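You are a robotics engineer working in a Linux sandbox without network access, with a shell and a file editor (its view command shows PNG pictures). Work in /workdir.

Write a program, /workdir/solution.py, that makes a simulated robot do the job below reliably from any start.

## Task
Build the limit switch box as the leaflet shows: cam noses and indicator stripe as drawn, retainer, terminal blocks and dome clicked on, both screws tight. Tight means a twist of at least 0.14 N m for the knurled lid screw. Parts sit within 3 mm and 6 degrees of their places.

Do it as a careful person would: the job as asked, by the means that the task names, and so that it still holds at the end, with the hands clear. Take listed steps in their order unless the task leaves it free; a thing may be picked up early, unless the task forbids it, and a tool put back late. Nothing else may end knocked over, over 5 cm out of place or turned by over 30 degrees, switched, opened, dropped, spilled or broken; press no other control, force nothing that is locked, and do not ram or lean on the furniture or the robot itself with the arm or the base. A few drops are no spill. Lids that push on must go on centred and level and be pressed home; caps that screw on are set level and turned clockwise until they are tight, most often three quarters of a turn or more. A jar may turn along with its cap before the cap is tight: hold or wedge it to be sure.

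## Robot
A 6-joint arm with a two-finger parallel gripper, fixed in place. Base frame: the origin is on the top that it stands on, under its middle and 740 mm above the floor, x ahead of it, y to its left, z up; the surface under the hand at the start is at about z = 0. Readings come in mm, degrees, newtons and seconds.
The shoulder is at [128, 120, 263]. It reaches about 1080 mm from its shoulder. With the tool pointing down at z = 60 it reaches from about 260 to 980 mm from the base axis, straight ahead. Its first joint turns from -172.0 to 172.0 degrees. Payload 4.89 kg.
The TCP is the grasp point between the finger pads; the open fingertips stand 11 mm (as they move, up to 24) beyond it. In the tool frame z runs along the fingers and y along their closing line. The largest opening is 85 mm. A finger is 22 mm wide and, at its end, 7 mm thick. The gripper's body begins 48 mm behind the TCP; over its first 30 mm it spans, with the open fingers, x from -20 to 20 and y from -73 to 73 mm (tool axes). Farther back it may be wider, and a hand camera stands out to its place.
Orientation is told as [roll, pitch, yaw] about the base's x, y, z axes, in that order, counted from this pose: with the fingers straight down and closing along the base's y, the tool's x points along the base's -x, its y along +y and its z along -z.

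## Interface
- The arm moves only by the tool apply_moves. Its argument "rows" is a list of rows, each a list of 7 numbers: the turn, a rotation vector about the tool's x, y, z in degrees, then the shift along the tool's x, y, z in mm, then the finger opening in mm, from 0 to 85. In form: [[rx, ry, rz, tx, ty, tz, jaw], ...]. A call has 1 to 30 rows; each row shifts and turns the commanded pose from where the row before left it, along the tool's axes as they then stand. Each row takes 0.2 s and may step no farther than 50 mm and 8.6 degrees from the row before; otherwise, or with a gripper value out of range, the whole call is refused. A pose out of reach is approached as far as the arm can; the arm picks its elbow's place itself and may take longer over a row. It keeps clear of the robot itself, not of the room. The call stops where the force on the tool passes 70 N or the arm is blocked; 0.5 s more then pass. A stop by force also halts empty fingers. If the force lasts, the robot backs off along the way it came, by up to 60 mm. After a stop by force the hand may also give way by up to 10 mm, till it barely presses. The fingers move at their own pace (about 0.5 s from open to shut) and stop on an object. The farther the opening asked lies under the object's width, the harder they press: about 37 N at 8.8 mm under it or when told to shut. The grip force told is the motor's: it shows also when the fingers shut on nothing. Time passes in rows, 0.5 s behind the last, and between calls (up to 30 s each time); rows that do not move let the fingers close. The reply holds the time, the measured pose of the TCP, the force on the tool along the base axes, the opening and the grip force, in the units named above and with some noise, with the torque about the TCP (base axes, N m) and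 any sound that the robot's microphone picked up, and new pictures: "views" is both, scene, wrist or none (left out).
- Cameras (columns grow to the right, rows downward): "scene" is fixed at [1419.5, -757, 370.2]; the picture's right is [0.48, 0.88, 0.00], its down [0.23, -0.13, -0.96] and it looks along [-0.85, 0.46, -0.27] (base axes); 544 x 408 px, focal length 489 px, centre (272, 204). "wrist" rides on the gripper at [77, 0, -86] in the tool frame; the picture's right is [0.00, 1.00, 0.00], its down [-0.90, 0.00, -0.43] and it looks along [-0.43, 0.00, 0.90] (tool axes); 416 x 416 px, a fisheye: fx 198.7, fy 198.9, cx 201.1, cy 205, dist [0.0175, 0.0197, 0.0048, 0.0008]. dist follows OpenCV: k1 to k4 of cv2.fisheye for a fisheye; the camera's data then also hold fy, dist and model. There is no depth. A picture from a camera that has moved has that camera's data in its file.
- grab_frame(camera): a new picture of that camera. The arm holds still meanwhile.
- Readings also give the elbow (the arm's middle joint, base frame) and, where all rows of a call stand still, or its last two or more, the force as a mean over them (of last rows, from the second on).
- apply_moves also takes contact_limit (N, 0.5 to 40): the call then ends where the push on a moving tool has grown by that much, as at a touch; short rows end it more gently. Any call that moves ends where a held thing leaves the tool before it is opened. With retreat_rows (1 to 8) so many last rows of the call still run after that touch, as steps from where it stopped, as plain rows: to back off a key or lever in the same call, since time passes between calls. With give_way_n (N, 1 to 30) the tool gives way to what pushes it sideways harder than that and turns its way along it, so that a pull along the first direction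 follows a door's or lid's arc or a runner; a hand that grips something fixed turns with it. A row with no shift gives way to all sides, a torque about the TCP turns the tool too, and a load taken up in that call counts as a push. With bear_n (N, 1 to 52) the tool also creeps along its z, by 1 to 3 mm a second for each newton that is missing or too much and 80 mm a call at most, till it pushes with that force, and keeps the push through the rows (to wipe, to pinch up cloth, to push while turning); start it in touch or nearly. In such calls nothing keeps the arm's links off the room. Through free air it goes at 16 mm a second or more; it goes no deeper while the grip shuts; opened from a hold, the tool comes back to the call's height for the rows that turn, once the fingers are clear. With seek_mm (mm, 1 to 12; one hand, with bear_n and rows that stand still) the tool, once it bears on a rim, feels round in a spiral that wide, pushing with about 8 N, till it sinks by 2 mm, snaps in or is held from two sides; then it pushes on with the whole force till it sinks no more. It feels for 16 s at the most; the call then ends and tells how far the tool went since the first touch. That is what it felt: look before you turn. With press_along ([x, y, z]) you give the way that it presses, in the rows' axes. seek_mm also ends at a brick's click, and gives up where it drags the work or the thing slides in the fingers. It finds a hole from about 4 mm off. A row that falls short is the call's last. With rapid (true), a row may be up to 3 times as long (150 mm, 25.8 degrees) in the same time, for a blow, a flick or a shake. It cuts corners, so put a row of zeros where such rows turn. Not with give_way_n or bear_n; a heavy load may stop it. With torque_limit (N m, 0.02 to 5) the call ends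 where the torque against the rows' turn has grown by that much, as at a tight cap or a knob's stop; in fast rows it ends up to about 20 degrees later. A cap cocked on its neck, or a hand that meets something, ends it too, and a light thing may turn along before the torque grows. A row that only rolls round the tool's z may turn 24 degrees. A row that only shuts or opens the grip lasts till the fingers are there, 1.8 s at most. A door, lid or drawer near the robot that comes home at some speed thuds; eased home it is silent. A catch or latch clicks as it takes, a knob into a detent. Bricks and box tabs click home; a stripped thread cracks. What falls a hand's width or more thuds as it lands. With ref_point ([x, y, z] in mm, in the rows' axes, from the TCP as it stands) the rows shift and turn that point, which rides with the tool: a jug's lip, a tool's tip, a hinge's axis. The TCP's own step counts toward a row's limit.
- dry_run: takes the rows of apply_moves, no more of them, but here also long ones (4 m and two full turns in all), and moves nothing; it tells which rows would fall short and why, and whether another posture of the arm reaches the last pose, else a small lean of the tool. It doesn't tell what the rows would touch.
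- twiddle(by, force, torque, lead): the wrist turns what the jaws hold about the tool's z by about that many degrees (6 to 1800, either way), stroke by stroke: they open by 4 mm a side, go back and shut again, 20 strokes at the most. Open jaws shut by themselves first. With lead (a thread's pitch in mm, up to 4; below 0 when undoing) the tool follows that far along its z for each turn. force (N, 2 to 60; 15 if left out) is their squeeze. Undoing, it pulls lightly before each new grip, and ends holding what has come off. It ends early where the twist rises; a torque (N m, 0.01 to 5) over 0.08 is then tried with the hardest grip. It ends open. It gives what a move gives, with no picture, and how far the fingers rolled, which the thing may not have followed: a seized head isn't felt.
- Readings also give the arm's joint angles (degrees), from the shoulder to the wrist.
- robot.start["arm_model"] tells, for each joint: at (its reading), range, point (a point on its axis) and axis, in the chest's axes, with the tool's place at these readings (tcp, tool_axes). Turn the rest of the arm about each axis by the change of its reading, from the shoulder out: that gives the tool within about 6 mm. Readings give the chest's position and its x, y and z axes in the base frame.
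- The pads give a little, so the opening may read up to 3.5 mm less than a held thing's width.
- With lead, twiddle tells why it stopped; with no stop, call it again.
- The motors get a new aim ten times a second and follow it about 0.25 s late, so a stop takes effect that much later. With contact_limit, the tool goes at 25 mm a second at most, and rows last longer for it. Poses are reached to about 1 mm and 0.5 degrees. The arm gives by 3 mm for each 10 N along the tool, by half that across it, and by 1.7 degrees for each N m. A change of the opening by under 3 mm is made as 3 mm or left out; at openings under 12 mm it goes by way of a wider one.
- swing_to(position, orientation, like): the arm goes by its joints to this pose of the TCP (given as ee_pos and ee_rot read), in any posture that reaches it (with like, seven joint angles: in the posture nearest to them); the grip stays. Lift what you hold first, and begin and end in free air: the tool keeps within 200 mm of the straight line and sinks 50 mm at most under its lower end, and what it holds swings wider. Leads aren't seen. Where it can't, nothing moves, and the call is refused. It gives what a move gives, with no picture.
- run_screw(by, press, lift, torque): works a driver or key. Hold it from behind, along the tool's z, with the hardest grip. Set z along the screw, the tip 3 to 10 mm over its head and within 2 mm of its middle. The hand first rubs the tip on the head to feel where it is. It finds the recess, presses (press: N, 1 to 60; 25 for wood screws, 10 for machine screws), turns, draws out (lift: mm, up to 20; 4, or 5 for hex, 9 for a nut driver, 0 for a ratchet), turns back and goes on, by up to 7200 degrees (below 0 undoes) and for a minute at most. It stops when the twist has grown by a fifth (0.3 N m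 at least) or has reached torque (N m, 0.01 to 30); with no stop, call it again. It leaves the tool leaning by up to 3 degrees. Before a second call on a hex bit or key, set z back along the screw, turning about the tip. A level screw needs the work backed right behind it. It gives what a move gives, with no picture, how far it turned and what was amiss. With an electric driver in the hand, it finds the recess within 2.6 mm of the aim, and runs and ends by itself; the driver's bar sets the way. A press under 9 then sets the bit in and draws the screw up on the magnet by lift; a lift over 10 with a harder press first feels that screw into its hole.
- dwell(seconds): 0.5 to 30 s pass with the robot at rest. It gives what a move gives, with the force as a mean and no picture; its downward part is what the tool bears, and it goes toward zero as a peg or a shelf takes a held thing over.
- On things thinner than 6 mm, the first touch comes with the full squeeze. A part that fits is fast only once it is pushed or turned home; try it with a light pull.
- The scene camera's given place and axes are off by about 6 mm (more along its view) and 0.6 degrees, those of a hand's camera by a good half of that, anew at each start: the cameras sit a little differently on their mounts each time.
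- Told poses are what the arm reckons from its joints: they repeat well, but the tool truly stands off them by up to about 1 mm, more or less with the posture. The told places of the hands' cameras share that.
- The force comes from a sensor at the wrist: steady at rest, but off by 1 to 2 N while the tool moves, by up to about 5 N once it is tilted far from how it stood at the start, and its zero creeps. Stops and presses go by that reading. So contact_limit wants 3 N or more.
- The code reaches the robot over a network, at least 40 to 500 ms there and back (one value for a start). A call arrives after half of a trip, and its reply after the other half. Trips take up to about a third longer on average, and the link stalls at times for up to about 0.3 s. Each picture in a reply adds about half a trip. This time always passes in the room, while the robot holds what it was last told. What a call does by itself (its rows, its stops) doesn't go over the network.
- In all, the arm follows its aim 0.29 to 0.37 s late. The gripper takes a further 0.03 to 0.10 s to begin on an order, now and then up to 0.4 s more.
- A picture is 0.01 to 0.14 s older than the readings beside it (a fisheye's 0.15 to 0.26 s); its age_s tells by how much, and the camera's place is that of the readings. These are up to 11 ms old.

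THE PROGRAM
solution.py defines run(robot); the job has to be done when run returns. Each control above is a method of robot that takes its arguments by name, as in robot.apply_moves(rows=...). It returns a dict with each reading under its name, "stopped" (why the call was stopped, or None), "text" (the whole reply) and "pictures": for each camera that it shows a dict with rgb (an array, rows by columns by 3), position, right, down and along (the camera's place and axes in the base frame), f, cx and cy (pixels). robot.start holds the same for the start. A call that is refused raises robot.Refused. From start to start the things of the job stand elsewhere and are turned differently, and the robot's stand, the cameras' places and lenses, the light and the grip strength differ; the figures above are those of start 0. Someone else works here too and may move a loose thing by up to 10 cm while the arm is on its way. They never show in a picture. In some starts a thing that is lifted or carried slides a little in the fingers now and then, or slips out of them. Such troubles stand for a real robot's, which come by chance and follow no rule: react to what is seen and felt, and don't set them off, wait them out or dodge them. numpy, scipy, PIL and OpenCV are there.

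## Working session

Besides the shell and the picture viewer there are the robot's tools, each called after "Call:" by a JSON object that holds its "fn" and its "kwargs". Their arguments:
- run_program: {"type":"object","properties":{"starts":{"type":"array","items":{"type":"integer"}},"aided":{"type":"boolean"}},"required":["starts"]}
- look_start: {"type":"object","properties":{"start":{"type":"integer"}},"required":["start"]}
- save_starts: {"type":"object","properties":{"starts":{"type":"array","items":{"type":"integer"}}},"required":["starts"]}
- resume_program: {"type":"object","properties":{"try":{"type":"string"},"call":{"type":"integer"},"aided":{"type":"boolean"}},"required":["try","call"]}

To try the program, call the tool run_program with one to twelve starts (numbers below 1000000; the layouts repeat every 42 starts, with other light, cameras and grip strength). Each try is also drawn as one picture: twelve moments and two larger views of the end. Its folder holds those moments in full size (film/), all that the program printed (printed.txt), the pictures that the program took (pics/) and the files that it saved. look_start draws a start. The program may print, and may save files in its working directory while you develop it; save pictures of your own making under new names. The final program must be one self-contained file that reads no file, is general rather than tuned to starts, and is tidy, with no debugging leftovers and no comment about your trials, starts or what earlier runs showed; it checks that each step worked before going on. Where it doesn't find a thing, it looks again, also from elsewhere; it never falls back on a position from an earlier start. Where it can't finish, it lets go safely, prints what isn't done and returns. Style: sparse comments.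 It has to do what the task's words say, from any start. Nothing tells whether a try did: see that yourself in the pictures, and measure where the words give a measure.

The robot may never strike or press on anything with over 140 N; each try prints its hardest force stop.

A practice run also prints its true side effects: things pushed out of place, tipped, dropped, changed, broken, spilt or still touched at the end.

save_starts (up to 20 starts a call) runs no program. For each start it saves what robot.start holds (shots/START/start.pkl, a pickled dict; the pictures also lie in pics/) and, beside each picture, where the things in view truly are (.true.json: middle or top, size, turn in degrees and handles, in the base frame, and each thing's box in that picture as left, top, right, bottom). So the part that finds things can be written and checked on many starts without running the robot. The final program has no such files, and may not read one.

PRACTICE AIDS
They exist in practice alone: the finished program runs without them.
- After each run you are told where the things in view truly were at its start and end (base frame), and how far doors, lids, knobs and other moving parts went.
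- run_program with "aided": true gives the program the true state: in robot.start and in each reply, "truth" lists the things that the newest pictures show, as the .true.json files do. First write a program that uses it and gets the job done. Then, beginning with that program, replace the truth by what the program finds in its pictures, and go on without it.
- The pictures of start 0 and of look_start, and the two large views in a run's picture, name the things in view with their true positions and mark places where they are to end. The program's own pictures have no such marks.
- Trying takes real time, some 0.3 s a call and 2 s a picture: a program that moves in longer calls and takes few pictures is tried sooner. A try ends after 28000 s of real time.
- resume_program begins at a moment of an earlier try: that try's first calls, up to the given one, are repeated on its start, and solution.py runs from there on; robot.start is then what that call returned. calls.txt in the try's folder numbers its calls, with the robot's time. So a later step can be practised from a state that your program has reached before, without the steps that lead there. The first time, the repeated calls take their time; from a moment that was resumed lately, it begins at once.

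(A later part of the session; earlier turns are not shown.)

Call:
{"fn": "run_program", "kwargs": {"starts": [140,111,112,73,74,77,78,79,80,81,82,106], "aided": true}}

```text
start 140: the program ran to its end; ended at 1808 s after 714 calls; force stops 0; side effects: none; picture: runs/027_start140/film.png
truly, at the start (base frame, mm): shaft bush middle [525.0, -421.0, 9.0], turned -53.0 degrees; cam shaft middle [715.0, -155.0, 51.0], turned 0.0 degrees; red cam middle [943.0, -313.0, 5.0], turned -141.0 degrees; cam spacer middle [920.0, -220.0, 5.0], turned -78.0 degrees; green cam middle [707.0, -506.0, 5.0], turned -48.0 degrees; microswitch middle [734.0, -280.0, 5.0], turned 111.0 degrees; microswitch middle [420.0, -586.0, 5.0], turned 172.0 degrees; switch insulator middle [432.0, -333.0, 4.0], turned -1.0 degrees; switch box lid middle [296.0, -281.0, 30.0], turned 4.0 degrees; indicator drum middle [822.0, -315.0, 8.0], turned 102.0 degrees; switch retainer middle [188.0, -266.0, 6.0], turned 14.0 degrees; grey terminal block middle [498.0, -368.0, 8.0], turned 166.0 degrees; blue terminal block middle [730.0, -357.0, 8.0], turned -101.0 degrees; yellow terminal block middle [752.0, -100.0, 8.0], turned 41.0 degrees; knurled lid screw middle [787.0, 22.0, 6.0], turned 31.0 degrees; knurled lid screw middle [558.0, -488.0, 6.0], turned -135.0 degrees
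truly, at the end (base frame, mm): switch box lid middle [550.0, -270.0, 64.0], turned 0.0 degrees; indicator drum middle [550.0, -270.0, 101.0], turned 1.0 degrees; knurled lid screw middle [478.0, -270.0, 59.0], turned 147.0 degrees; knurled lid screw middle [622.0, -270.0, 59.0], turned 148.0 degrees; clear dome middle [550.0, -270.0, 102.0], turned -95.0 degrees; limit switch box leaflet middle [475.0, -67.0, 133.0], turned 0.0 degrees
The limit switch box is built.
calls 714 pics 204 real 1581 cpu 141 done 17 mishaps 1

start 111: the program ran to its end; ended at 1763 s after 686 calls; force stops 0; side effects: none; picture: runs/027_start111/film.png
truly, at the start (base frame, mm): shaft bush middle [750.0, -333.0, 9.0], turned 167.0 degrees; cam shaft middle [665.0, -255.0, 51.0], turned 0.0 degrees; red cam middle [718.0, -493.0, 5.0], turned 29.0 degrees; cam spacer middle [850.0, -376.0, 5.0], turned 33.0 degrees; green cam middle [875.0, -226.0, 5.0], turned 144.0 degrees; microswitch middle [532.0, -548.0, 5.0], turned -110.0 degrees; microswitch middle [473.0, -466.0, 5.0], turned 10.0 degrees; switch insulator middle [119.0, -350.0, 4.0], turned 158.0 degrees; switch box lid middle [273.0, -358.0, 30.0], turned -164.0 degrees; indicator drum middle [867.0, -155.0, 8.0], turned 170.0 degrees; switch retainer middle [193.0, -488.0, 6.0], turned -2.0 degrees; grey terminal block middle [991.0, -398.0, 8.0], turned -140.0 degrees; blue terminal block middle [483.0, -211.0, 8.0], turned 84.0 degrees; yellow terminal block middle [962.0, -224.0, 8.0], turned -140.0 degrees; knurled lid screw middle [826.0, -313.0, 6.0], turned -9.0 degrees; knurled lid screw middle [702.0, -413.0, 6.0], turned -25.0 degrees
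truly, at the end (base frame, mm): switch box lid middle [500.0, -370.0, 64.0], turned -180.0 degrees; indicator drum middle [500.0, -371.0, 101.0], turned 180.0 degrees; knurled lid screw middle [572.0, -370.0, 59.0], turned 85.0 degrees; knurled lid screw middle [428.0, -370.0, 59.0], turned 113.0 degrees; clear dome middle [500.0, -370.0, 102.0], turned 118.0 degrees; limit switch box leaflet middle [569.0, -44.0, 133.0], turned 0.0 degrees
The limit switch box is built.
calls 686 pics 194 real 1604 cpu 138 done 17 mishaps 1

start 112: the program ran to its end; ended at 1990 s after 732 calls; force stops 0; side effects: none; picture: runs/027_start112/film.png
truly, at the start (base frame, mm): shaft bush middle [509.0, -492.0, 9.0], turned -152.0 degrees; cam shaft middle [715.0, -205.0, 51.0], turned 0.0 degrees; red cam middle [760.0, -560.0, 5.0], turned 171.0 degrees; cam spacer middle [558.0, -200.0, 5.0], turned 72.0 degrees; green cam middle [825.0, -357.0, 5.0], turned -122.0 degrees; microswitch middle [347.0, -149.0, 5.0], turned 121.0 degrees; microswitch middle [356.0, -336.0, 5.0], turned -67.0 degrees; switch insulator middle [316.0, -398.0, 4.0], turned -173.0 degrees; switch box lid middle [208.0, -244.0, 30.0], turned -176.0 degrees; indicator drum middle [825.0, -113.0, 8.0], turned -41.0 degrees; switch retainer middle [202.0, -482.0, 6.0], turned -1.0 degrees; grey terminal block middle [730.0, -293.0, 8.0], turned -83.0 degrees; blue terminal block middle [479.0, -442.0, 8.0], turned 157.0 degrees; yellow terminal block middle [881.0, -465.0, 8.0], turned 119.0 degrees; knurled lid screw middle [700.0, -440.0, 6.0], turned 78.0 degrees; knurled lid screw middle [912.0, -238.0, 6.0], turned 6.0 degrees
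truly, at the end (base frame, mm): switch box lid middle [550.0, -320.0, 64.0], turned 180.0 degrees; indicator drum middle [550.0, -320.0, 101.0], turned 0.0 degrees; knurled lid screw middle [478.0, -320.0, 59.0], turned 120.0 degrees; knurled lid screw middle [622.0, -320.0, 59.0], turned 149.0 degrees; clear dome middle [550.0, -320.0, 102.0], turned -127.0 degrees; limit switch box leaflet middle [493.0, 19.0, 133.0], turned 2.0 degrees
The limit switch box is built.
calls 732 pics 206 real 1821 cpu 145 done 17 mishaps 1

start 73: the simulator could not run this start; take another

start 74: the program ran to its end; ended at 1840 s after 747 calls; force stops 0; side effects: none; picture: runs/027_start74/film.png
truly, at the start (base frame, mm): shaft bush middle [562.0, -528.0, 9.0], turned -96.0 degrees; cam shaft middle [665.0, -255.0, 51.0], turned 0.0 degrees; red cam middle [898.0, -479.0, 5.0], turned 169.0 degrees; cam spacer middle [594.0, -192.0, 5.0], turned 87.0 degrees; green cam middle [651.0, -449.0, 5.0], turned 92.0 degrees; microswitch middle [241.0, -297.0, 5.0], turned -175.0 degrees; microswitch middle [341.0, -217.0, 5.0], turned -10.0 degrees; switch insulator middle [114.0, -642.0, 4.0], turned 149.0 degrees; switch box lid middle [445.0, -583.0, 30.0], turned 46.0 degrees; indicator drum middle [764.0, -152.0, 8.0], turned -44.0 degrees; switch retainer middle [120.0, -360.0, 6.0], turned -8.0 degrees; grey terminal block middle [633.0, -319.0, 8.0], turned -115.0 degrees; blue terminal block middle [899.0, -382.0, 8.0], turned 117.0 degrees; yellow terminal block middle [490.0, -451.0, 8.0], turned -144.0 degrees; knurled lid screw middle [778.0, -502.0, 6.0], turned 47.0 degrees; knurled lid screw middle [797.0, -375.0, 6.0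], turned -66.0 degrees
truly, at the end (base frame, mm): switch box lid middle [500.0, -370.0, 64.0], turned 0.0 degrees; indicator drum middle [500.0, -370.0, 101.0], turned 0.0 degrees; knurled lid screw middle [572.0, -370.0, 59.0], turned 92.0 degrees; knurled lid screw middle [428.0, -370.0, 59.0], turned 112.0 degrees; clear dome middle [500.0, -370.0, 102.0], turned 49.0 degrees; limit switch box leaflet middle [469.0, -37.0, 133.0], turned -7.0 degrees
The limit switch box is built.
calls 747 pics 222 real 1712 cpu 158 done 17 mishaps 2

start 77: the program ran to its end; ended at 1711 s after 677 calls; force stops 0; side effects: none; picture: runs/027_start77/film.png
truly, at the start (base frame, mm): shaft bush middle [814.0, -205.0, 9.0], turned -8.0 degrees; cam shaft middle [615.0, -255.0, 51.0], turned 0.0 degrees; red cam middle [520.0, -513.0, 5.0], turned -90.0 degrees; cam spacer middle [420.0, -499.0, 5.0], turned 134.0 degrees; green cam middle [590.0, -412.0, 5.0], turned -119.0 degrees; microswitch middle [276.0, -690.0, 5.0], turned -54.0 degrees; microswitch middle [254.0, -534.0, 5.0], turned -143.0 degrees; switch insulator middle [293.0, -363.0, 4.0], turned 170.0 degrees; switch box lid middle [118.0, -262.0, 30.0], turned -23.0 degrees; indicator drum middle [730.0, -380.0, 8.0], turned 69.0 degrees; switch retainer middle [196.0, -458.0, 6.0], turned -1.0 degrees; grey terminal block middle [495.0, -244.0, 8.0], turned -161.0 degrees; blue terminal block middle [790.0, -337.0, 8.0], turned -157.0 degrees; yellow terminal block middle [634.0, -348.0, 8.0], turned 162.0 degrees; knurled lid screw middle [432.0, -225.0, 6.0], turned -71.0 degrees; knurled lid screw middle [733.0, -646.0, 6.0], turned 89.0 degrees
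truly, at the end (base frame, mm): switch box lid middle [450.0, -370.0, 64.0], turned 0.0 degrees; indicator drum middle [451.0, -370.0, 101.0], turned 1.0 degrees; knurled lid screw middle [378.0, -370.0, 59.0], turned 116.0 degrees; knurled lid screw middle [522.0, -370.0, 59.0], turned 85.0 degrees; clear dome middle [450.0, -370.0, 102.0], turned -7.0 degrees; limit switch box leaflet middle [489.0, -7.0, 133.0], turned 0.0 degrees
The limit switch box is built.
calls 677 pics 196 real 1535 cpu 137 done 17 mishaps 0

start 78: the program ran to its end; ended at 1730 s after 660 calls; force stops 0; side effects: none; picture: runs/027_start78/film.png
truly, at the start (base frame, mm): shaft bush middle [558.0, -130.0, 9.0], turned -147.0 degrees; cam shaft middle [715.0, -205.0, 51.0], turned 0.0 degrees; red cam middle [632.0, -212.0, 5.0], turned -78.0 degrees; cam spacer middle [711.0, -306.0, 5.0], turned -154.0 degrees; green cam middle [940.0, -323.0, 5.0], turned -168.0 degrees; microswitch middle [385.0, -358.0, 5.0], turned -14.0 degrees; microswitch middle [537.0, -473.0, 5.0], turned 23.0 degrees; switch insulator middle [413.0, -508.0, 4.0], turned -100.0 degrees; switch box lid middle [320.0, -239.0, 30.0], turned -24.0 degrees; indicator drum middle [753.0, -468.0, 8.0], turned 85.0 degrees; switch retainer middle [202.0, -274.0, 6.0], turned -21.0 degrees; grey terminal block middle [521.0, -177.0, 8.0], turned -144.0 degrees; blue terminal block middle [867.0, -298.0, 8.0], turned -166.0 degrees; yellow terminal block middle [868.0, -183.0, 8.0], turned -50.0 degrees; knurled lid screw middle [771.0, -99.0, 6.0], turned 12.0 degrees; knurled lid screw middle [650.0, -345.0, 13.0], turned -38.0 degrees
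truly, at the end (base frame, mm): switch box lid middle [550.0, -320.0, 64.0], turned 0.0 degrees; indicator drum middle [550.0, -320.0, 101.0], turned 0.0 degrees; knurled lid screw middle [622.0, -320.0, 59.0], turned 90.0 degrees; knurled lid screw middle [478.0, -320.0, 59.0], turned 87.0 degrees; clear dome middle [550.0, -320.0, 102.0], turned -95.0 degrees; limit switch box leaflet middle [447.0, 5.0, 133.0], turned -1.0 degrees
The limit switch box is built.
calls 660 pics 191 real 1513 cpu 131 done 17 mishaps 0

start 79: the program ran to its end; ended at 1820 s after 653 calls; force stops 0; side effects: none; picture: runs/027_start79/film.png
truly, at the start (base frame, mm): shaft bush middle [509.0, -549.0, 9.0], turned 108.0 degrees; cam shaft middle [715.0, -255.0, 51.0], turned 0.0 degrees; red cam middle [719.0, -441.0, 5.0], turned 167.0 degrees; cam spacer middle [894.0, -398.0, 5.0], turned 107.0 degrees; green cam middle [967.0, -290.0, 5.0], turned 128.0 degrees; microswitch middle [478.0, -635.0, 5.0], turned 161.0 degrees; microswitch middle [339.0, -586.0, 5.0], turned -160.0 degrees; switch insulator middle [195.0, -490.0, 4.0], turned 44.0 degrees; switch box lid middle [326.0, -342.0, 30.0], turned 179.0 degrees; indicator drum middle [704.0, -313.0, 8.0], turned -87.0 degrees; switch retainer middle [171.0, -413.0, 6.0], turned 29.0 degrees; grey terminal block middle [845.0, -322.0, 8.0], turned -45.0 degrees; blue terminal block middle [579.0, -508.0, 8.0], turned -55.0 degrees; yellow terminal block middle [978.0, -203.0, 8.0], turned 107.0 degrees; knurled lid screw middle [471.0, -285.0, 6.0], turned -173.0 degrees; knurled lid screw middle [858.0, -251.0, 6.0], turned 67.0 degrees
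truly, at the end (base frame, mm): switch box lid middle [550.0, -370.0, 64.0], turned 180.0 degrees; indicator drum middle [550.0, -370.0, 101.0], turned 0.0 degrees; knurled lid screw middle [622.0, -370.0, 59.0], turned 104.0 degrees; knurled lid screw middle [478.0, -370.0, 59.0], turned 113.0 degrees; clear dome middle [550.0, -370.0, 102.0], turned -117.0 degrees; limit switch box leaflet middle [617.0, -43.0, 133.0], turned -3.0 degrees
The limit switch box is built.
calls 653 pics 180 real 1648 cpu 133 done 17 mishaps 0

start 80: the program ran to its end; ended at 1741 s after 667 calls; force stops 0; side effects: none; picture: runs/027_start80/film.png
truly, at the start (base frame, mm): shaft bush middle [512.0, -318.0, 9.0], turned 61.0 degrees; cam shaft middle [785.0, -226.0, 51.0], turned -45.0 degrees; red cam middle [802.0, -457.0, 5.0], turned -132.0 degrees; cam spacer middle [550.0, -465.0, 5.0], turned 58.0 degrees; green cam middle [824.0, -388.0, 5.0], turned -104.0 degrees; microswitch middle [569.0, -342.0, 5.0], turned -91.0 degrees; microswitch middle [677.0, -129.0, 5.0], turned -5.0 degrees; switch insulator middle [190.0, -91.0, 4.0], turned -161.0 degrees; switch box lid middle [368.0, -81.0, 30.0], turned -19.0 degrees; indicator drum middle [731.0, -457.0, 8.0], turned 90.0 degrees; switch retainer middle [416.0, 28.0, 6.0], turned -36.0 degrees; grey terminal block middle [678.0, -374.0, 8.0], turned 100.0 degrees; blue terminal block middle [793.0, -517.0, 8.0], turned -164.0 degrees; yellow terminal block middle [495.0, -377.0, 8.0], turned -58.0 degrees; knurled lid screw middle [703.0, -308.0, 6.0], turned 4.0 degrees; knurled lid screw middle [909.0, -329.0, 6.0], turned -1.0 degrees
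truly, at the end (base frame, mm): switch box lid middle [587.0, -191.0, 64.0], turned -45.0 degrees; indicator drum middle [587.0, -191.0, 101.0], turned 135.0 degrees; knurled lid screw middle [638.0, -242.0, 59.0], turned 126.0 degrees; knurled lid screw middle [536.0, -140.0, 59.0], turned 113.0 degrees; clear dome middle [587.0, -191.0, 102.0], turned 134.0 degrees; limit switch box leaflet middle [732.0, 124.0, 133.0], turned -37.0 degrees
The limit switch box is built.
calls 667 pics 193 real 1580 cpu 158 done 17 mishaps 2

start 81: the program ran to its end; ended at 1953 s after 730 calls; force stops 0; side effects: none; picture: runs/027_start81/film.png
truly, at the start (base frame, mm): shaft bush middle [358.0, -375.0, 9.0], turned -8.0 degrees; cam shaft middle [665.0, -255.0, 51.0], turned 0.0 degrees; red cam middle [481.0, -247.0, 5.0], turned -94.0 degrees; cam spacer middle [548.0, -272.0, 5.0], turned 144.0 degrees; green cam middle [787.0, -429.0, 5.0], turned 103.0 degrees; microswitch middle [195.0, -229.0, 5.0], turned -96.0 degrees; microswitch middle [388.0, -555.0, 5.0], turned -178.0 degrees; switch insulator middle [298.0, -391.0, 4.0], turned -40.0 degrees; switch box lid middle [101.0, -314.0, 30.0], turned -3.0 degrees; indicator drum middle [932.0, -414.0, 8.0], turned -64.0 degrees; switch retainer middle [199.0, -569.0, 6.0], turned -30.0 degrees; grey terminal block middle [607.0, -482.0, 8.0], turned -100.0 degrees; blue terminal block middle [640.0, -392.0, 8.0], turned -154.0 degrees; yellow terminal block middle [901.0, -559.0, 8.0], turned 6.0 degrees; knurled lid screw middle [673.0, -479.0, 6.0], turned 160.0 degrees; knurled lid screw middle [858.0, -548.0, 6.0], turned 62.0 degrees
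truly, at the end (base frame, mm): switch box lid middle [500.0, -370.0, 64.0], turned 0.0 degrees; indicator drum middle [500.0, -370.0, 101.0], turned 0.0 degrees; knurled lid screw middle [428.0, -370.0, 59.0], turned 115.0 degrees; knurled lid screw middle [572.0, -370.0, 59.0], turned 133.0 degrees; clear dome middle [500.0, -370.0, 102.0], turned -48.0 degrees; limit switch box leaflet middle [618.0, -112.0, 133.0], turned -2.0 degrees
The limit switch box is built.
calls 730 pics 213 real 1733 cpu 164 done 17 mishaps 2

start 82: the program ran to its end; ended at 1900 s after 705 calls; force stops 0; side effects: none; picture: runs/027_start82/film.png
truly, at the start (base frame, mm): shaft bush middle [928.0, -319.0, 9.0], turned 61.0 degrees; cam shaft middle [715.0, -255.0, 51.0], turned 0.0 degrees; red cam middle [787.0, -181.0, 5.0], turned -146.0 degrees; cam spacer middle [876.0, -489.0, 5.0], turned -103.0 degrees; green cam middle [861.0, -420.0, 5.0], turned 67.0 degrees; microswitch middle [426.0, -529.0, 5.0], turned 129.0 degrees; microswitch middle [320.0, -561.0, 5.0], turned -177.0 degrees; switch insulator middle [230.0, -545.0, 4.0], turned 11.0 degrees; switch box lid middle [572.0, -235.0, 30.0], turned 12.0 degrees; indicator drum middle [790.0, -573.0, 8.0], turned 70.0 degrees; switch retainer middle [241.0, -481.0, 6.0], turned -9.0 degrees; grey terminal block middle [1006.0, -431.0, 8.0], turned -112.0 degrees; blue terminal block middle [545.0, -471.0, 8.0], turned -131.0 degrees; yellow terminal block middle [718.0, -466.0, 8.0], turned -170.0 degrees; knurled lid screw middle [693.0, -393.0, 6.0], turned -80.0 degrees; knurled lid screw middle [616.0, -517.0, 6.0], turned -130.0 degrees
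truly, at the end (base frame, mm): switch box lid middle [550.0, -370.0, 64.0], turned 0.0 degrees; indicator drum middle [550.0, -369.0, 101.0], turned 0.0 degrees; knurled lid screw middle [622.0, -370.0, 59.0], turned 86.0 degrees; knurled lid screw middle [478.0, -370.0, 59.0], turned 117.0 degrees; clear dome middle [550.0, -370.0, 102.0], turned 35.0 degrees; limit switch box leaflet middle [548.0, -33.0, 133.0], turned -2.0 degrees
The limit switch box is built.
calls 705 pics 201 real 1711 cpu 134 done 17 mishaps 1

start 106: the program ran to its end; ended at 1834 s after 725 calls; force stops 0; side effects: none; picture: runs/027_start106/film.png
truly, at the start (base frame, mm): shaft bush middle [759.0, 60.0, 9.0], turned -114.0 degrees; cam shaft middle [580.0, 219.0, 51.0], turned 45.0 degrees; red cam middle [747.0, 207.0, 5.0], turned 66.0 degrees; cam spacer middle [768.0, 140.0, 5.0], turned -177.0 degrees; green cam middle [767.0, 337.0, 5.0], turned 153.0 degrees; microswitch middle [625.0, 152.0, 5.0], turned -1.0 degrees; microswitch middle [275.0, -290.0, 5.0], turned 91.0 degrees; switch insulator middle [509.0, -189.0, 4.0], turned -86.0 degrees; switch box lid middle [355.0, -143.0, 30.0], turned 121.0 degrees; indicator drum middle [671.0, 424.0, 8.0], turned -39.0 degrees; switch retainer middle [404.0, -338.0, 6.0], turned 9.0 degrees; grey terminal block middle [901.0, 227.0, 8.0], turned -11.0 degrees; blue terminal block middle [894.0, 312.0, 8.0], turned -36.0 degrees; yellow terminal block middle [698.0, 226.0, 8.0], turned 77.0 degrees; knurled lid screw middle [605.0, -50.0, 6.0], turned -33.0 degrees; knurled lid screw middle [810.0, 230.0, 6.0], turned 171.0 degrees
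truly, at the end (base frame, mm): switch box lid middle [544.0, 21.0, 64.0], turned -135.0 degrees; indicator drum middle [544.0, 22.0, 101.0], turned -135.0 degrees; knurled lid screw middle [494.0, -29.0, 59.0], turned -139.0 degrees; knurled lid screw middle [595.0, 72.0, 59.0], turned 104.0 degrees; clear dome middle [544.0, 21.0, 102.0], turned 120.0 degrees; limit switch box leaflet middle [441.0, 269.0, 133.0], turned 41.0 degrees
The limit switch box is built.
calls 725 pics 208 real 1717 cpu 157 done 17 mishaps 2
```

```bash
cd /workdir; grep -H "leant\|edging\|MISHAP\|drag\|thud\|crack" runs/027*/trace.txt runs/026*/trace.txt | grep -v "can't be reached" | sed 's/runs.//; s/.trace.txt//; s/ p=.*g=[0-9.]*//' | cut -c1-150; grep -H "^# [0-9]* way \[(" runs/027*/trace.txt | sed 's/runs.//; s/.trace.txt//; s/, /,/g' | awk '{print $1,$3,$4,substr($0,length($0)-14)}'
```

```text
027_start106:# 377 MISHAP the grey terminal block is not where it was
027_start106:# 686 MISHAP the dome has slid in the fingers
027_start111:# 564 MISHAP the lid screw has slid in the fingers
027_start112:# 536 MISHAP the lid has slid in the fingers
027_start140:# 470 MISHAP the fingers met something beside the grey terminal block
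027_start74:# 556 MISHAP the lid screw is not where it was
027_start74:# 569 MISHAP the lid screw has slid in the fingers
027_start77:# 20 edging past
027_start80:# 166 MISHAP the green cam is not where it was
027_start80:# 226 MISHAP the arm was stopped on its way
027_start81:# 56 MISHAP the bush is not where it was
027_start81:# 249 MISHAP the arm was stopped on its way
027_start82:# 276 MISHAP the microswitch has slid in the fingers
026_start100:# 264 MISHAP the microswitch does not go in
026_start61:# 215 MISHAP the insulator is not where it was
026_start61:# 382 drag [36.  0.  0.]
026_start66:# 160 MISHAP the spacer is not where it was
026_start66:# 373 drag [36.  0.  0.]
026_start67:# 520 MISHAP the lid screw has slid in the fingers
026_start71:# 238 MISHAP the microswitch has slid in the fingers
026_start86:# 524 MISHAP the lid does not go in
027_start111:# way [(20,0,0),(40,0,0),(60,0,0),(80,20,5)] 0,0),(80,20,5)]
027_start112:# way [(20,0,0),(40,0,0),(60,0,0),(80,0,0),(100,0,0),(120,0,5)] 0,0),(120,0,5)]
027_start140:# way [(0,20,0),(0,40,0),(0,20,5),(0,20,10),(20,0,15),(40,0,15)] ,15),(40,0,15)]
027_start74:# way [(20,0,0),(40,0,0),(60,20,0),(80,40,5),(100,20,10),(120,0,15)] 10),(120,0,15)]
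027_start77:# way [(20,0,0),(40,0,0),(60,0,0),(80,0,0),(100,0,0),(120,0,0)] 0,0),(120,0,0)]
027_start78:# way [(20,0,0),(40,0,0),(60,0,0),(80,0,5),(100,0,5),(120,0,5),(140,0,5),(160,0,10)] ,5),(160,0,10)]
027_start82:# way [(20,0,0),(40,0,0),(60,0,0)] ,0,0),(60,0,0)]
027_start82:# way [(80,0,0)]  way [(80,0,0)]
```

```bash
cd /workdir && f(){ awk -v a=$2 -v b=$3 '{n=($1=="#")?$2:$1} n>=a&&n<=b' runs/$1/trace.txt | sed 's/ T=\[[^]]*\]//; s/ t=[0-9.]*//' | cut -c1-${4:-170}; echo; }; f 027_start112 1 16 100; f 027_start77 17 24 100;  f 027_start80 223 229 330; f 027_start81 246 252 330
```

```text
1 apply_m {n:2, j:85} p=[392.3, -242.6, 400.3] r=[-0.1, -0.1, 0.0] F=[-0.4, 0.7, 0.1] o=85.2 g=0.0 
2 apply_m {n:10, j:85} p=[456.9, -336.1, 490.3] r=[0.0, -0.1, -55.2] F=[-0.12, 0.27, 0.4] o=85.2 g=0
3 pic 0
4 apply_m {n:18, j:85} p=[457.0, -336.1, 490.7] r=[0.1, -0.1, 64.9] F=[-0.22, 0.18, 0.05] o=85.2 g=0
5 pic 1
6 apply_m {n:30, j:85} p=[456.9, -335.6, 490.5] r=[-0.1, -0.2, -175.2] F=[0.0, 0.2, 0.1] o=85.2 g=0.
7 apply_m {n:3, j:85} p=[456.9, -335.6, 490.5] r=[0.0, -0.2, -175.1] F=[-0.05, -0.06, -0.01] o=85.2 
8 pic 2
# 8 large [ 835.1 -787.9] 1 [0.09, 0.23, 0.18]
9 apply_m {n:26, j:85} p=[553.7, -321.4, 190.5] r=[-0.1, -0.1, -53.2] F=[0.12, -0.15, -0.43] o=85.2 
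10 pic 3
# 10 large [ 553.8 -321.2] 2 [0.76, 0.37, 0.36]
# 10 large [ 199.  -242.5] 1 [0.3, 0.35, 0.79]
11 apply_m {n:10, j:85} p=[772.8, -205.2, 190.4] r=[0.0, -0.1, -36.3] F=[-0.15, -0.22, 0.18] o=85.2 
12 pic 4
# 12 large [ 772.5 -205. ] 2 [0.11, 0.37, 0.13]
13 apply_m {n:18, j:85} p=[864.2, -234.4, 315.3] r=[0.2, 0.0, 53.4] F=[0.14, 0.2, -0.06] o=85.2 g=0.
14 pic 5
15 apply_m {n:16, j:85} p=[864.5, -319.0, 315.0] r=[0.0, 0.0, -41.7] F=[-0.55, -0.13, -0.13] o=85.2 
16 pic 6

17 apply_m {n:18, j:85} p=[314.1, -255.2, 600.6] r=[0.0, 0.2, -126.7] F=[-0.17, 0.17, 0.12] o=85.1 g
18 pic 7
19 apply_m {n:16, j:85} p=[314.1, -255.5, 600.9] r=[0.0, 0.0, 133.3] F=[-0.28, 0.25, 0.01] o=85.1 g=
20 pic 8
# 20 edging past
21 apply_m {n:30, j:85} p=[503.6, 24.7, 523.7] r=[-0.1, -0.2, -6.2] F=[-0.3, -0.1, 0.1] o=85.1 g=0.0
22 apply_m {n:6, j:85} p=[507.0, 45.2, 519.6] r=[-0.1, 0.0, 5.8] F=[-0.35, -0.15, 0.1] o=85.1 g=0.1 
23 apply_m {n:10, j:85} p=[440.4, -27.4, 349.8] r=[0.1, -0.1, 0.8] F=[0.08, -0.13, -0.17] o=85.1 g=0
24 pic 9

223 pic 74
224 apply_m {n:20, j:85} p=[226.9, -162.7, 94.7] r=[-0.1, 15.1, -59.8] F=[-0.29, -0.39, 0.24] o=85.0 g=0.0 
225 pic 75
# 225 examine [187.5 -93.8  12. ] {insulato:(0.87 0.87), dome:(0.21 0.21)}
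# 225 found insulator [188.1 -91.3  -0.2] 20 0 0.87
# 225 staging 90 40 40 40
226 apply_m {n:10, j:40} p=[192.9, -97.1, 106.6] r=[-0.2, 40.3, -45.3] F=[-1.0, 0.5, 0.6] o=39.9 g=0.0 out of reach, approached as far as the arm can: row 6 (row 6: the arm would meet the robot's body; short by 8.0 mm and 0.0 degrees)
# 226 MISHAP the arm was stopped on its way
227 apply_m {n:10, j:85} p=[227.8, -160.1, 86.8] r=[0.2, 14.7, -60.2] F=[-0.62, 0.25, -0.06] o=84.7 g=0.1 
228 pic 76
229 apply_m {n:22, j:85} p=[190.7, -92.1, 117.2] r=[0.1, -30.0, 159.8] F=[-0.82, 0.0, 0.09] o=84.7 g=0.1 

246 pic 81
247 apply_m {n:28, j:85} p=[237.6, -264.7, 79.0] r=[0.0, 0.2, -39.9] F=[0.29, -0.94, 0.31] o=85.2 g=0.0 
248 pic 82
# 248 examine [ 195. -230.   12.] {spacer:(0.22 0.22), microswi:(0.47 0.47)}
# 248 found microswitch [ 195.2 -226.3   -0.3] -96 0 0.47
# 248 staging 53 32 32 48
249 apply_m {n:16, j:48} p=[195.5, -229.5, 111.7] r=[0.1, 32.1, -96.4] F=[0.0, -2.3, 1.2] o=48.4 g=0.1 out of reach, approached as far as the arm can: row 12 (row 12: the arm would meet the robot's body; short by 11.0 mm and 0.0 degrees)
# 249 MISHAP the arm was stopped on its way
250 apply_m {n:10, j:85} p=[184.8, -283.1, 71.7] r=[0.0, 0.1, -100.0] F=[0.03, -0.85, 0.58] o=85.2 g=0.0 
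251 pic 83
252 apply_m {n:19, j:85} p=[181.2, -224.1, 90.6] r=[-0.2, -30.0, 160.4] F=[-0.4, -2.41, 0.14] o=85.2 g=0.1 
```

```bash
cd /workdir && cat > dev/f.sh <<'E'
awk -v a=$2 -v b=$3 '{n=($1=="#")?$2:$1} n>=a&&n<=b' /workdir/runs/$1/trace.txt | sed 's/ T=\[[^]]*\]//; s/ t=[0-9.]*//; s/apply_m //; s/contact_limit/cl/' | cut -c1-${4:-150}; echo
E
sh dev/f.sh 027_start140 465 471 130; sh dev/f.sh 026_start100 248 264 200; sh dev/f.sh 026_start86 506 524 200
```

```text
465 pic 138
# 465 examine [ 498.8 -368.8   12. ] {shaft:(0.1 0.1), insulato:(0.29 0.29), grey ter:(0.52 0.52), lid scre:(0.15 0.15), dome:(0.1
# 465 found grey terminal block [ 495.8 -379.4    6.9] 167 90 0.52
# 465 staging 83 -24 58 43
466 {n:9, j:43} p=[501.8, -361.1, 67.4] r=[0.2, -23.9, -115.3] F=[-0.81, 0.79, -0.59] o=43.7 g=0.0 
467 pic 139
# 467 pre 0.49 0.52 [-0.6 -0.4 -0.4]
468 {n:4, j:43} p=[502.0, -360.7, 55.0] r=[0.2, -23.9, -115.3] F=[-0.8, 0.86, 0.13] o=43.7 g=0.1 
469 {cl:6, n:8, j:43} p=[502.1, -360.4, 49.4] r=[0.2, -23.8, -115.3] F=[-0.9, 0.8, -0.2] o=43.7 g=0.0 stopped in row 4: touch
470 {n:5, j:43} p=[501.9, -360.7, 89.7] r=[0.2, -23.9, -115.3] F=[-0.98, 0.94, -0.36] o=43.7 g=0.1 
# 470 MISHAP the fingers met something beside the grey terminal block
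471 {n:16, j:85} p=[581.9, -368.7, 279.5] r=[0.0, -0.2, -55.1] F=[-0.56, 0.69, 0.27] o=85.3 g=0.0 

248 {n:5, j:0} p=[209.0, -732.1, 63.1] r=[0.2, 0.0, 140.5] F=[0.02, 0.48, -0.03] o=34.0 g=39.9 
249 {n:24, j:0} p=[329.8, -458.9, 99.6] r=[0.1, -0.1, -89.7] F=[0.21, -0.03, -0.04] o=34.0 g=39.7 
250 pic 79
# 250 hold 1 0.19 [0.2 0.1 0. ] [-0.   0.  -0.2]
# 250 hold 29 0.37 [1.3 0.2 0. ] [ 0.   0.1 -0.2]
# 250 drift 0.69 [-0.1  0.   0.2] 0.07
251 {n:4, j:0} p=[330.0, -458.9, 94.4] r=[0.1, -0.1, -89.7] F=[0.1, -0.15, 0.21] o=34.0 g=39.5 
252 {cl:5, n:6, j:0} p=[329.7, -459.2, 80.4] r=[0.1, -0.1, -89.7] F=[0.2, 0.0, 0.6] o=34.0 g=39.6 stopped in row 6: touch
# 252 gap 3.2 [-0. -0.]
253 {bear_n:10, seek_mm:4, n:3, j:0} p=[330.3, -458.5, 80.4] r=[0.0, -0.8, -90.4] F=[-0.22, 1.38, 7.59] o=34.0 g=39.8 the tool went since the first touch: [0.5, 0.6, 0.1] | stopped in row 3: it sank a
254 {bear_n:2, n:4, j:0} p=[330.3, -458.5, 80.4] r=[0.1, -0.7, -90.4] F=[0.19, 0.26, 2.03] o=34.0 g=39.9 
255 {cl:5, n:2, j:0} p=[330.3, -458.5, 80.4] r=[0.0, -0.8, -90.4] F=[0.4, -0.5, 0.4] o=34.0 g=40.0 stopped in row 2: touch
# 255 gap 3.2 [0.6 0.7]
256 {bear_n:8, n:16, j:0} p=[330.4, -458.9, 80.0] r=[-0.3, -0.8, -90.3] F=[-2.4, 0.6, 7.6] o=34.0 g=39.6 
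257 {bear_n:2, n:4, j:0} p=[330.4, -458.9, 80.0] r=[-0.3, -0.8, -90.3] F=[0.13, 0.44, 2.92] o=34.0 g=39.7 
258 {cl:5, n:2, j:0} p=[330.4, -458.7, 80.1] r=[-0.2, -0.7, -90.3] F=[0.5, 0.0, -0.6] o=34.0 g=39.9 stopped in row 2: touch
# 258 gap 2.9 [0.7 0.5]
259 {bear_n:10, seek_mm:6, n:3, j:0} p=[329.6, -459.1, 80.1] r=[0.6, -0.8, -89.7] F=[0.17, 0.39, 7.3] o=34.0 g=39.8 the tool went since the first touch: [-1.0, -0.1, 0.3] | stopped in row 3: it sank a
260 {bear_n:2, n:4, j:0} p=[329.6, -459.1, 80.0] r=[0.5, -0.8, -89.7] F=[0.46, 0.49, 1.94] o=34.0 g=39.9 
261 {cl:5, n:2, j:0} p=[329.6, -459.1, 80.0] r=[0.6, -0.8, -89.7] F=[0.5, 0.1, 0.4] o=34.0 g=39.5 stopped in row 2: touch
# 261 gap 2.8 [-0.1  0.1]
262 {bear_n:8, n:16, j:0} p=[329.9, -460.3, 79.3] r=[0.4, -1.0, -89.3] F=[0.5, -2.5, 6.5] o=34.3 g=39.4 
263 {bear_n:2, n:4, j:0} p=[329.8, -460.3, 79.3] r=[0.6, -1.0, -89.6] F=[0.44, -2.71, 3.01] o=34.3 g=39.9 
264 {n:4, j:0} p=[329.8, -458.9, 101.5] r=[0.6, -1.0, -89.6] F=[0.5, -0.07, -0.59] o=34.3 g=40.2 
# 264 MISHAP the microswitch does not go in

506 {n:3, j:0} p=[345.1, -278.9, 67.0] r=[0.2, 0.0, -59.9] F=[0.47, 0.83, 0.47] o=47.5 g=50.8 
# 506 closed 47.7 47.5 50.8
507 pic 154
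# 507 hold 1 0.73 [ 0.1 -0.  -0.1] [-0. -0.  0.]
508 {n:5, j:0} p=[345.0, -278.7, 107.3] r=[0.2, 0.0, -59.9] F=[-0.31, 0.45, -3.36] o=47.5 g=50.9 
509 {n:12, j:0} p=[549.0, -319.4, 141.0] r=[0.1, -0.1, -52.9] F=[0.3, 0.34, -3.61] o=46.4 g=45.8 
510 pic 155
# 510 hold 1 0.24 [0.  0.1 0. ] [-0.  -0.  -0.1]
# 510 hold 29 0.31 [ 5.   0.1 -0.1] [-0.  -3.3 -0.9]
# 510 drift 0.77 [ 0.3  2.  -0.1] 0.07
511 {n:4, j:0} p=[550.2, -318.3, 136.0] r=[0.1, -0.1, -52.9] F=[0.56, 0.65, -2.68] o=46.4 g=45.9 
512 {cl:5, n:10, j:0} p=[550.3, -317.6, 105.5] r=[0.1, -0.1, -52.9] F=[-0.2, 0.1, -2.6] o=46.4 g=45.9 stopped in row 10: touch
# 512 gap 4.3 [0.3 0.9]
513 {bear_n:10, seek_mm:4, n:3, j:0} p=[549.9, -318.5, 104.7] r=[0.1, -0.2, -53.1] F=[-0.26, 0.44, 4.66] o=46.4 g=46.1 the tool went since the first touch: [-0.6, -0.6, -0.8]
514 {bear_n:2, n:4, j:0} p=[549.7, -318.8, 105.0] r=[0.3, 0.2, -53.0] F=[0.23, 1.12, -0.56] o=46.4 g=45.8 
515 {cl:5, n:2, j:0} p=[549.8, -318.8, 104.9] r=[0.3, 0.3, -53.0] F=[0.2, 0.4, -2.6] o=46.4 g=45.4 stopped in row 2: touch
# 515 gap 3.7 [-0.2 -0.3]
516 {bear_n:8, n:16, j:0} p=[549.5, -319.1, 104.7] r=[0.1, -0.3, -52.7] F=[1.2, -0.1, 4.4] o=46.4 g=45.6 
517 {bear_n:2, n:4, j:0} p=[549.1, -319.1, 105.0] r=[0.3, -0.2, -52.9] F=[0.73, 0.55, -0.12] o=46.4 g=45.7 
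518 {cl:5, n:2, j:0} p=[549.3, -319.0, 104.7] r=[0.1, -0.2, -53.0] F=[0.0, 0.3, -3.4] o=46.4 g=46.0 stopped in row 2: touch
# 518 gap 3.5 [-0.7 -0.5]
519 {bear_n:10, seek_mm:6, n:3, j:0} p=[555.3, -320.3, 104.7] r=[0.1, 0.2, -53.1] F=[-0.55, 0.88, 4.76] o=46.4 g=46.1 the tool went since the first touch: [5.7, -1.2, 0.0]
520 {bear_n:2, n:4, j:0} p=[555.6, -321.0, 104.8] r=[0.1, 0.3, -53.0] F=[-1.8, 3.29, -0.5] o=46.4 g=45.7 
521 {cl:5, n:2, j:0} p=[555.5, -320.8, 104.8] r=[0.0, 0.1, -53.1] F=[0.2, 1.5, -3.1] o=46.4 g=46.0 stopped in row 2: touch
# 521 gap 3.6 [ 5.5 -2.3]
522 {bear_n:8, n:16, j:0} p=[555.8, -322.2, 104.6] r=[0.0, -0.1, -52.5] F=[-5.4, -0.7, 6.6] o=46.4 g=46.0 
523 {bear_n:2, n:4, j:0} p=[555.8, -321.8, 104.6] r=[0.0, -0.1, -52.9] F=[-3.96, -1.52, 0.42] o=46.4 g=46.0 
524 {n:5, j:0} p=[556.6, -321.6, 142.5] r=[0.4, -0.1, -53.0] F=[0.18, 0.35, -3.15] o=46.4 g=46.5 
# 524 MISHAP the lid does not go in
```

```bash
cd /workdir && grep -H "left the fingers\|has sunk" runs/0[12]*/trace.txt | sed 's/runs.//; s/.trace.txt//' | cut -c1-120; ls -d runs/02* | wc -l; cat src/40_find.py | sed -n 1,200p
```

```text
020_start10:# 510 MISHAP the lid screw has left the fingers
021_start43:# 498 MISHAP the lid screw has left the fingers
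021_start44:# 579 MISHAP the lid screw has left the fingers
025_start139:# 96 MISHAP the shaft has sunk in the fingers
025_start45:# 547 MISHAP the lid screw has left the fingers
025_start60:# 622 MISHAP the lid screw has left the fingers
61


# ---------------------------------------------------------------- finding the large things

def tones(rgb):
    """Lightness, and how much greener and bluer than red a colour is, on a log scale."""
    red, green, blue = np.moveaxis(np.log(rgb + 14), -1, 0)
    return np.stack([(red + green + blue) / 3, green - red, blue - red], -1)


def table_tint(views):
    """The table's colour under this light: it is the bluest large thing in view."""
    seen = np.vstack([tones(cv2.blur(view.rgb, (5, 5)))[view.clear & (view.rgb.max(2) < 253)] for view in views])
    seen = seen[(seen[:, 0] > 4.3) & (seen[:, 2] > seen[:, 1] + 0.03)]
    return np.median(seen[seen[:, 2] > 0.7 * np.percentile(seen[:, 2], 85)], axis=0) * [0, 1, 1]


def open_view(view, things=()):
    """The pixels in which neither the robot nor any of these things hides the table."""
    hidden = view.silhouette(ROBOT_BODY, np.eye(4), 2).astype(np.uint8)
    for link, radius in zip(posture(view.tool[None])[3][0, :17], LINK_RADII):
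        hidden |= view.ball(link, radius + 15)
    for shape, pose in things:
        hidden |= view.silhouette(shape, pose, 2)
    return view.clear & (hidden == 0)


def blueness(colours, tint):
    """1 where the tones are the table's, 0 where they are not."""
    _, green, blue = np.moveaxis(colours - tint, -1, 0)
    return np.clip(np.minimum((blue + 0.6 * tint[2]) / 0.06, (0.2 - np.abs(green)) / 0.05), 0, 1)


def paleness(view, tint):
    """1 where the picture is white or grey, -1 where it shows the table, and a little under 0 for other colours."""
    colours = tones(view.smooth)
    light, green, blue = np.moveaxis(colours - tint, -1, 0)
    pale = np.min([(-0.2 - blue) / 0.06, (0.4 * blue - green) / 0.04, (blue + 0.75) / 0.1, light / 0.2 - 20], axis=0)
    return np.clip(pale, -0.2 - 0.8 * blueness(colours, tint), 1).astype(np.float32)


def leaflet_scores(guesses, views, maps, margin):
    """For rows of x, y and yaw: how pale the pictures are within the leaflet's outline and not around it."""
    across, up = np.linspace(-210 + margin, 210 - margin, 5), np.linspace(margin, 305 - margin, 4)
    within = np.vstack([carry(BOARD, [(x, y, 0) for x in across for y in up]), [(x, 190 - margin, 0) for x in across]])
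    rim = [(x, 305 + margin, 0) for x in across] + [(s * (210 + margin), y, 0) for s in (1, -1) for y in up]
    around = np.vstack([carry(BOARD, rim), [(x, y, 0) for x in across for y in (-margin, 190 + margin)]])
    points = np.vstack([within, around])
    sign = np.repeat([1, -1], [len(within), len(around)])
    poses = np.tile(np.eye(4), (len(guesses), 1, 1))
    poses[:, :3, :3] = Rotation.from_rotvec(guesses[:, 2:] * EZ, degrees=True).as_matrix()
    poses[:, :2, 3] = guesses[:, :2]
    world = points @ poses[:, :3, :3].transpose(0, 2, 1) + poses[:, None, :3, 3]
    total = 0
    for view, pale in zip(views, maps):
        values = sample(pale, view.project(world)) * sign
        # The foot hides the surroundings of the board, and the board those of the foot.
        eye = ((view.eye - poses[:, :3, 3])[:, None] @ poses[:, :3, :3])
        hidden = np.zeros(values.shape, bool)
        for plane, depth in ((BOARD, 305), (np.eye(4), 190)):
            start, end = carry(inv(plane), eye), carry(inv(plane), points)
            hit = start + (end - start) * (start[..., 2:] / (start[..., 2:] - end[:, 2:] + 1e-6))
            hidden |= (np.abs(hit[..., 0]) < 210) & (np.abs(hit[..., 1] - depth / 2) < depth / 2)
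        total += (values * ((sign > 0) | ~hidden)).sum(1)
    return total


def best_apart(guesses, scores, count, spacing):
    """The best rows of x, y and yaw that differ from each other by the spacing."""
    chosen, left = [], guesses[np.argsort(-scores)]
    while len(left) and len(chosen) < count:
        chosen.append(left[0])
        left = left[(np.abs(np.c_[left[:, :2] - left[0, :2], wrap(left[:, 2] - left[0, 2])]) > spacing).any(1)]
    return np.array(chosen)


def find_leaflet(views, tint):
    """The leaflet's pose, and a score that is over 0.5 where it is plain to see."""
    pale = [paleness(view, tint) * open_view(view) for view in views]
    guesses = np.array(list(itertools.product(range(100, 1000, 45), range(-900, 800, 45), range(0, 360, 15))), float)
    step = np.array([45, 45, 15])
    for blur, margin, count in ((6, 45, 24), (4, 25, 10), (2, 12, 5), (1, 6, 3)):
        maps = [cv2.GaussianBlur(image, (0, 0), blur) for image in pale]
        chosen = best_apart(guesses, leaflet_scores(guesses, views, maps, margin), count, step * 1.5)
        step = step / 2.5
        guesses = (chosen[:, None] + np.array(list(itertools.product(range(-3, 4), repeat=3))) * step).reshape(-1, 3)
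    # Seen along its board, it looks much like itself turned round.
    turned = [[*carry(flat(x, y, 0, yaw), (0, 195, 0))[:2], yaw + 180] for x, y, yaw in chosen]
    chosen, fits = np.vstack([chosen, turned]), []
    for (x, y, yaw), fill in zip(chosen, leaflet_scores(chosen, views, maps, margin) / len(views)):
        pose = refine(LEAFLET, flat(x, y, 0, yaw), views, np.array([10, 10, 0.1, 0, 0, 3]), reaches=(5, 4, 3, 2, 2))
        fits.append((pose, match_score(LEAFLET, pose, views) * np.clip(fill / 12, 0, 1)))
    return max(fits, key=lambda fit: fit[1])


# ---------------------------------------------------------------- the table seen from above

GROUND_CELL = 2.5
GROUND = np.dstack(np.meshgrid(np.arange(-100, 1200, GROUND_CELL), np.arange(-1100, 900, GROUND_CELL), 6.0))


def sight(eye, points):
    """How well a camera shows these places on the table: 1 when straight down from 400 mm."""
    distance = np.linalg.norm(eye - points, axis=-1)
    steep = (eye[2] - points[..., 2]) / distance
    return np.minimum((steep * 400 / distance) ** 2, 1.5) * (steep > 0.5)


def from_above(views, images, things):
    """The mean of the views' images at each place of the table, and how well that place was seen."""
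    total, seen = 0, np.zeros(GROUND.shape[:2])
    for view, image in zip(views, images):
        pixels = view.project(GROUND)
        weight = sight(view.eye, GROUND) * (sample(open_view(view, things).astype(np.float32), pixels) > 0.99)
        total = total + sample(image.astype(np.float32), pixels).reshape(*weight.shape, -1) * weight[..., None]
        seen += weight
    return total / (seen[..., None] + 0.01), seen


def patches(mask):
    count, labels = cv2.connectedComponents(mask.astype(np.uint8))
    return [labels == label for label in range(1, count)]


def pale_patches(views, tint, things):
    """The poses of large, pale, oblong patches, with x along their length."""
    pale = from_above(views, [paleness(view, tint) for view in views], things)[0][..., 0]
    found = []
    for patch in patches(cv2.morphologyEx((pale > 0.4).astype(np.uint8), cv2.MORPH_OPEN, np.ones((7, 7)))):
        middle, size, angle = cv2.minAreaRect(GROUND[patch][:, :2].astype(np.float32))
        rim = pale[(widened(patch.astype(np.uint8), 12) > 0) & ~patch]
        if 100 < max(size) < 230 and 22 < min(size) < 150 and (rim < -0.5).mean() > 0.15:
            found.append(flat(*middle, 0, angle + 90 * (size[1] > size[0])))
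    return found


def contrast(view, tint, things):
    """Per pixel: the tones less those of the surroundings, how far they stand out, and whether that is the table."""
    size = int(8000 / view.eye[2]) * 2 + 1
    shown = open_view(view, things)[..., None].astype(np.float32)
    spread = cv2.blur(np.dstack([view.rgb * shown, shown]), (2 * size,) * 2)
    filled = np.where(shown > 0, view.rgb, spread[..., :3] / (spread[..., 3:] + 1e-4))
    ground = tones(cv2.medianBlur(filled.astype(np.uint8), size).astype(np.float32))
    difference = tones(view.smooth) - ground
    light, green, blue = np.moveaxis(difference, -1, 0)
    size = np.linalg.norm([np.maximum(2.5 * light, -light), 6 * green, 6 * blue], axis=0)
    # Shadows and the fixture's plate are darker than the table, and as blue or a little bluer.
    size[(light < -0.15) & (np.abs(green - 0.03) < 0.09) & (np.abs(blue - 0.1) < 0.13)] = 0
    return np.dstack([difference, np.minimum(size, 1), blueness(ground, tint)])


def small_spots(views, tint, things):
    """The outline and colour of each small thing on the table, and how well each place was seen."""
    image, seen = from_above(views, [contrast(view, tint, things) for view in views], things)
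    found = []
    for patch in patches(cv2.morphologyEx((image[..., 3] > 0.62).astype(np.uint8), cv2.MORPH_OPEN, np.ones((3, 3)))):
        if 18 < patch.sum() < 1200 and image[patch, 4].mean() > 0.5:
            outline, difference = hull(GROUND[patch][:, :2]), image[patch, :3]
            size = np.linalg.norm(difference, axis=1)
            colour = difference[size > np.percentile(size, 60)].mean(0)
            if np.ptp(outline, axis=0).max() < 170 and (np.linalg.norm(colour[1:]) > 0.18 or colour[0] < -0.5):
                found.append((outline, colour))
    return found, seen


def colour_of(shape, pose, views):
    """The tones of a thing in close pictures, less those of the table around it."""
    differences = []
    for view in views:
        mask = view.silhouette(shape, pose).astype(np.uint8)
        within = (cv2.erode(mask, np.ones((3, 3))) > 0) & view.clear
        around = (widened(mask, 28) > widened(mask, 14)) & view.clear
        if within.any() and around.any():
            colours = tones(view.smooth)
            ground = colours[around]
            ground = np.median(ground[ground[:, 2] >= np.median(ground[:, 2])], axis=0)
            differences.append(np.median(colours[within], axis=0) - ground)
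    return np.mean(differences, axis=0) if differences else np.zeros(3)


FREE = np.array([2, 2, 3, 5, 5, 5])


def best_lie(kind, place, radius, views, screens):
    """How a part of this kind would lie near this place to look like the pictures, and how well it would."""
    fits = []
    for rank, turn in enumerate(kind.rests):
        poses = [frame(place) @ pose for pose in kind.resting(turn)]
        pose, score = locate(kind.shape, poses, views, radius, screens, keep=4)
        fits.append((pose, score - 0.03 * (rank > 0)))
    pose, score = max(fits, key=lambda fit: fit[1])
    # It may lie askew on something else.
    askew = refine(kind.shape, pose, views, FREE, screens, reaches=(5, 4, 3, 2, 1.5))
    askew_score = match_score(kind.shape, askew, views, screens) - (0.02 if kind is SCREW else 0.12)
    return (askew, askew_score) if askew_score > score else (pose, score)
```

```bash
cd /workdir && ls && wc -l src/*.py && cat dev/make.py && ls runs | tail -20
```

```text
dev
pics
runs
shots
solution.py
src
start0
v
   194 src/10_geometry.py
   118 src/12_parts.py
    94 src/13_kinds.py
    46 src/15_hand.py
   245 src/20_vision.py
   155 src/25_reach.py
    98 src/30_arm.py
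   195 src/40_find.py
   349 src/45_bench.py
   239 src/50_grasp.py
    65 src/55_leaflet.py
   226 src/60_handling.py
   266 src/70_builder.py
  2290 total
"""make.py final | dev [stop] | resume RUN DONE [stop]"""
import sys,glob,pickle,re
src=''.join(open(f).read() for f in sorted(glob.glob('/workdir/src/*.py')))
a=sys.argv[1:]
if a[0]=='final':
    src=''.join(l for l in src.splitlines(True) if not l.rstrip().endswith('#dev'))
else:
    src+=open('/workdir/dev/harness.py').read();rest=a[1:]
    if a[0]=='resume':
        S=pickle.load(open(f'/workdir/runs/{a[1]}/log.pkl','rb'))['states'][int(a[2])];src+=f'STATE={S!r}\n';print('resume at call',S['call']);rest=a[3:]
    if rest: src+=f'STOP_AFTER[0]={rest[0]}\n'
compile(src,'solution.py','exec');open('/workdir/solution.py','w').write(src)
026_start65
026_start66
026_start67
026_start68
026_start69
026_start70
026_start71
026_start86
026_start98
027_start106
027_start111
027_start112
027_start140
027_start74
027_start77
027_start78
027_start79
027_start80
027_start81
027_start82
```

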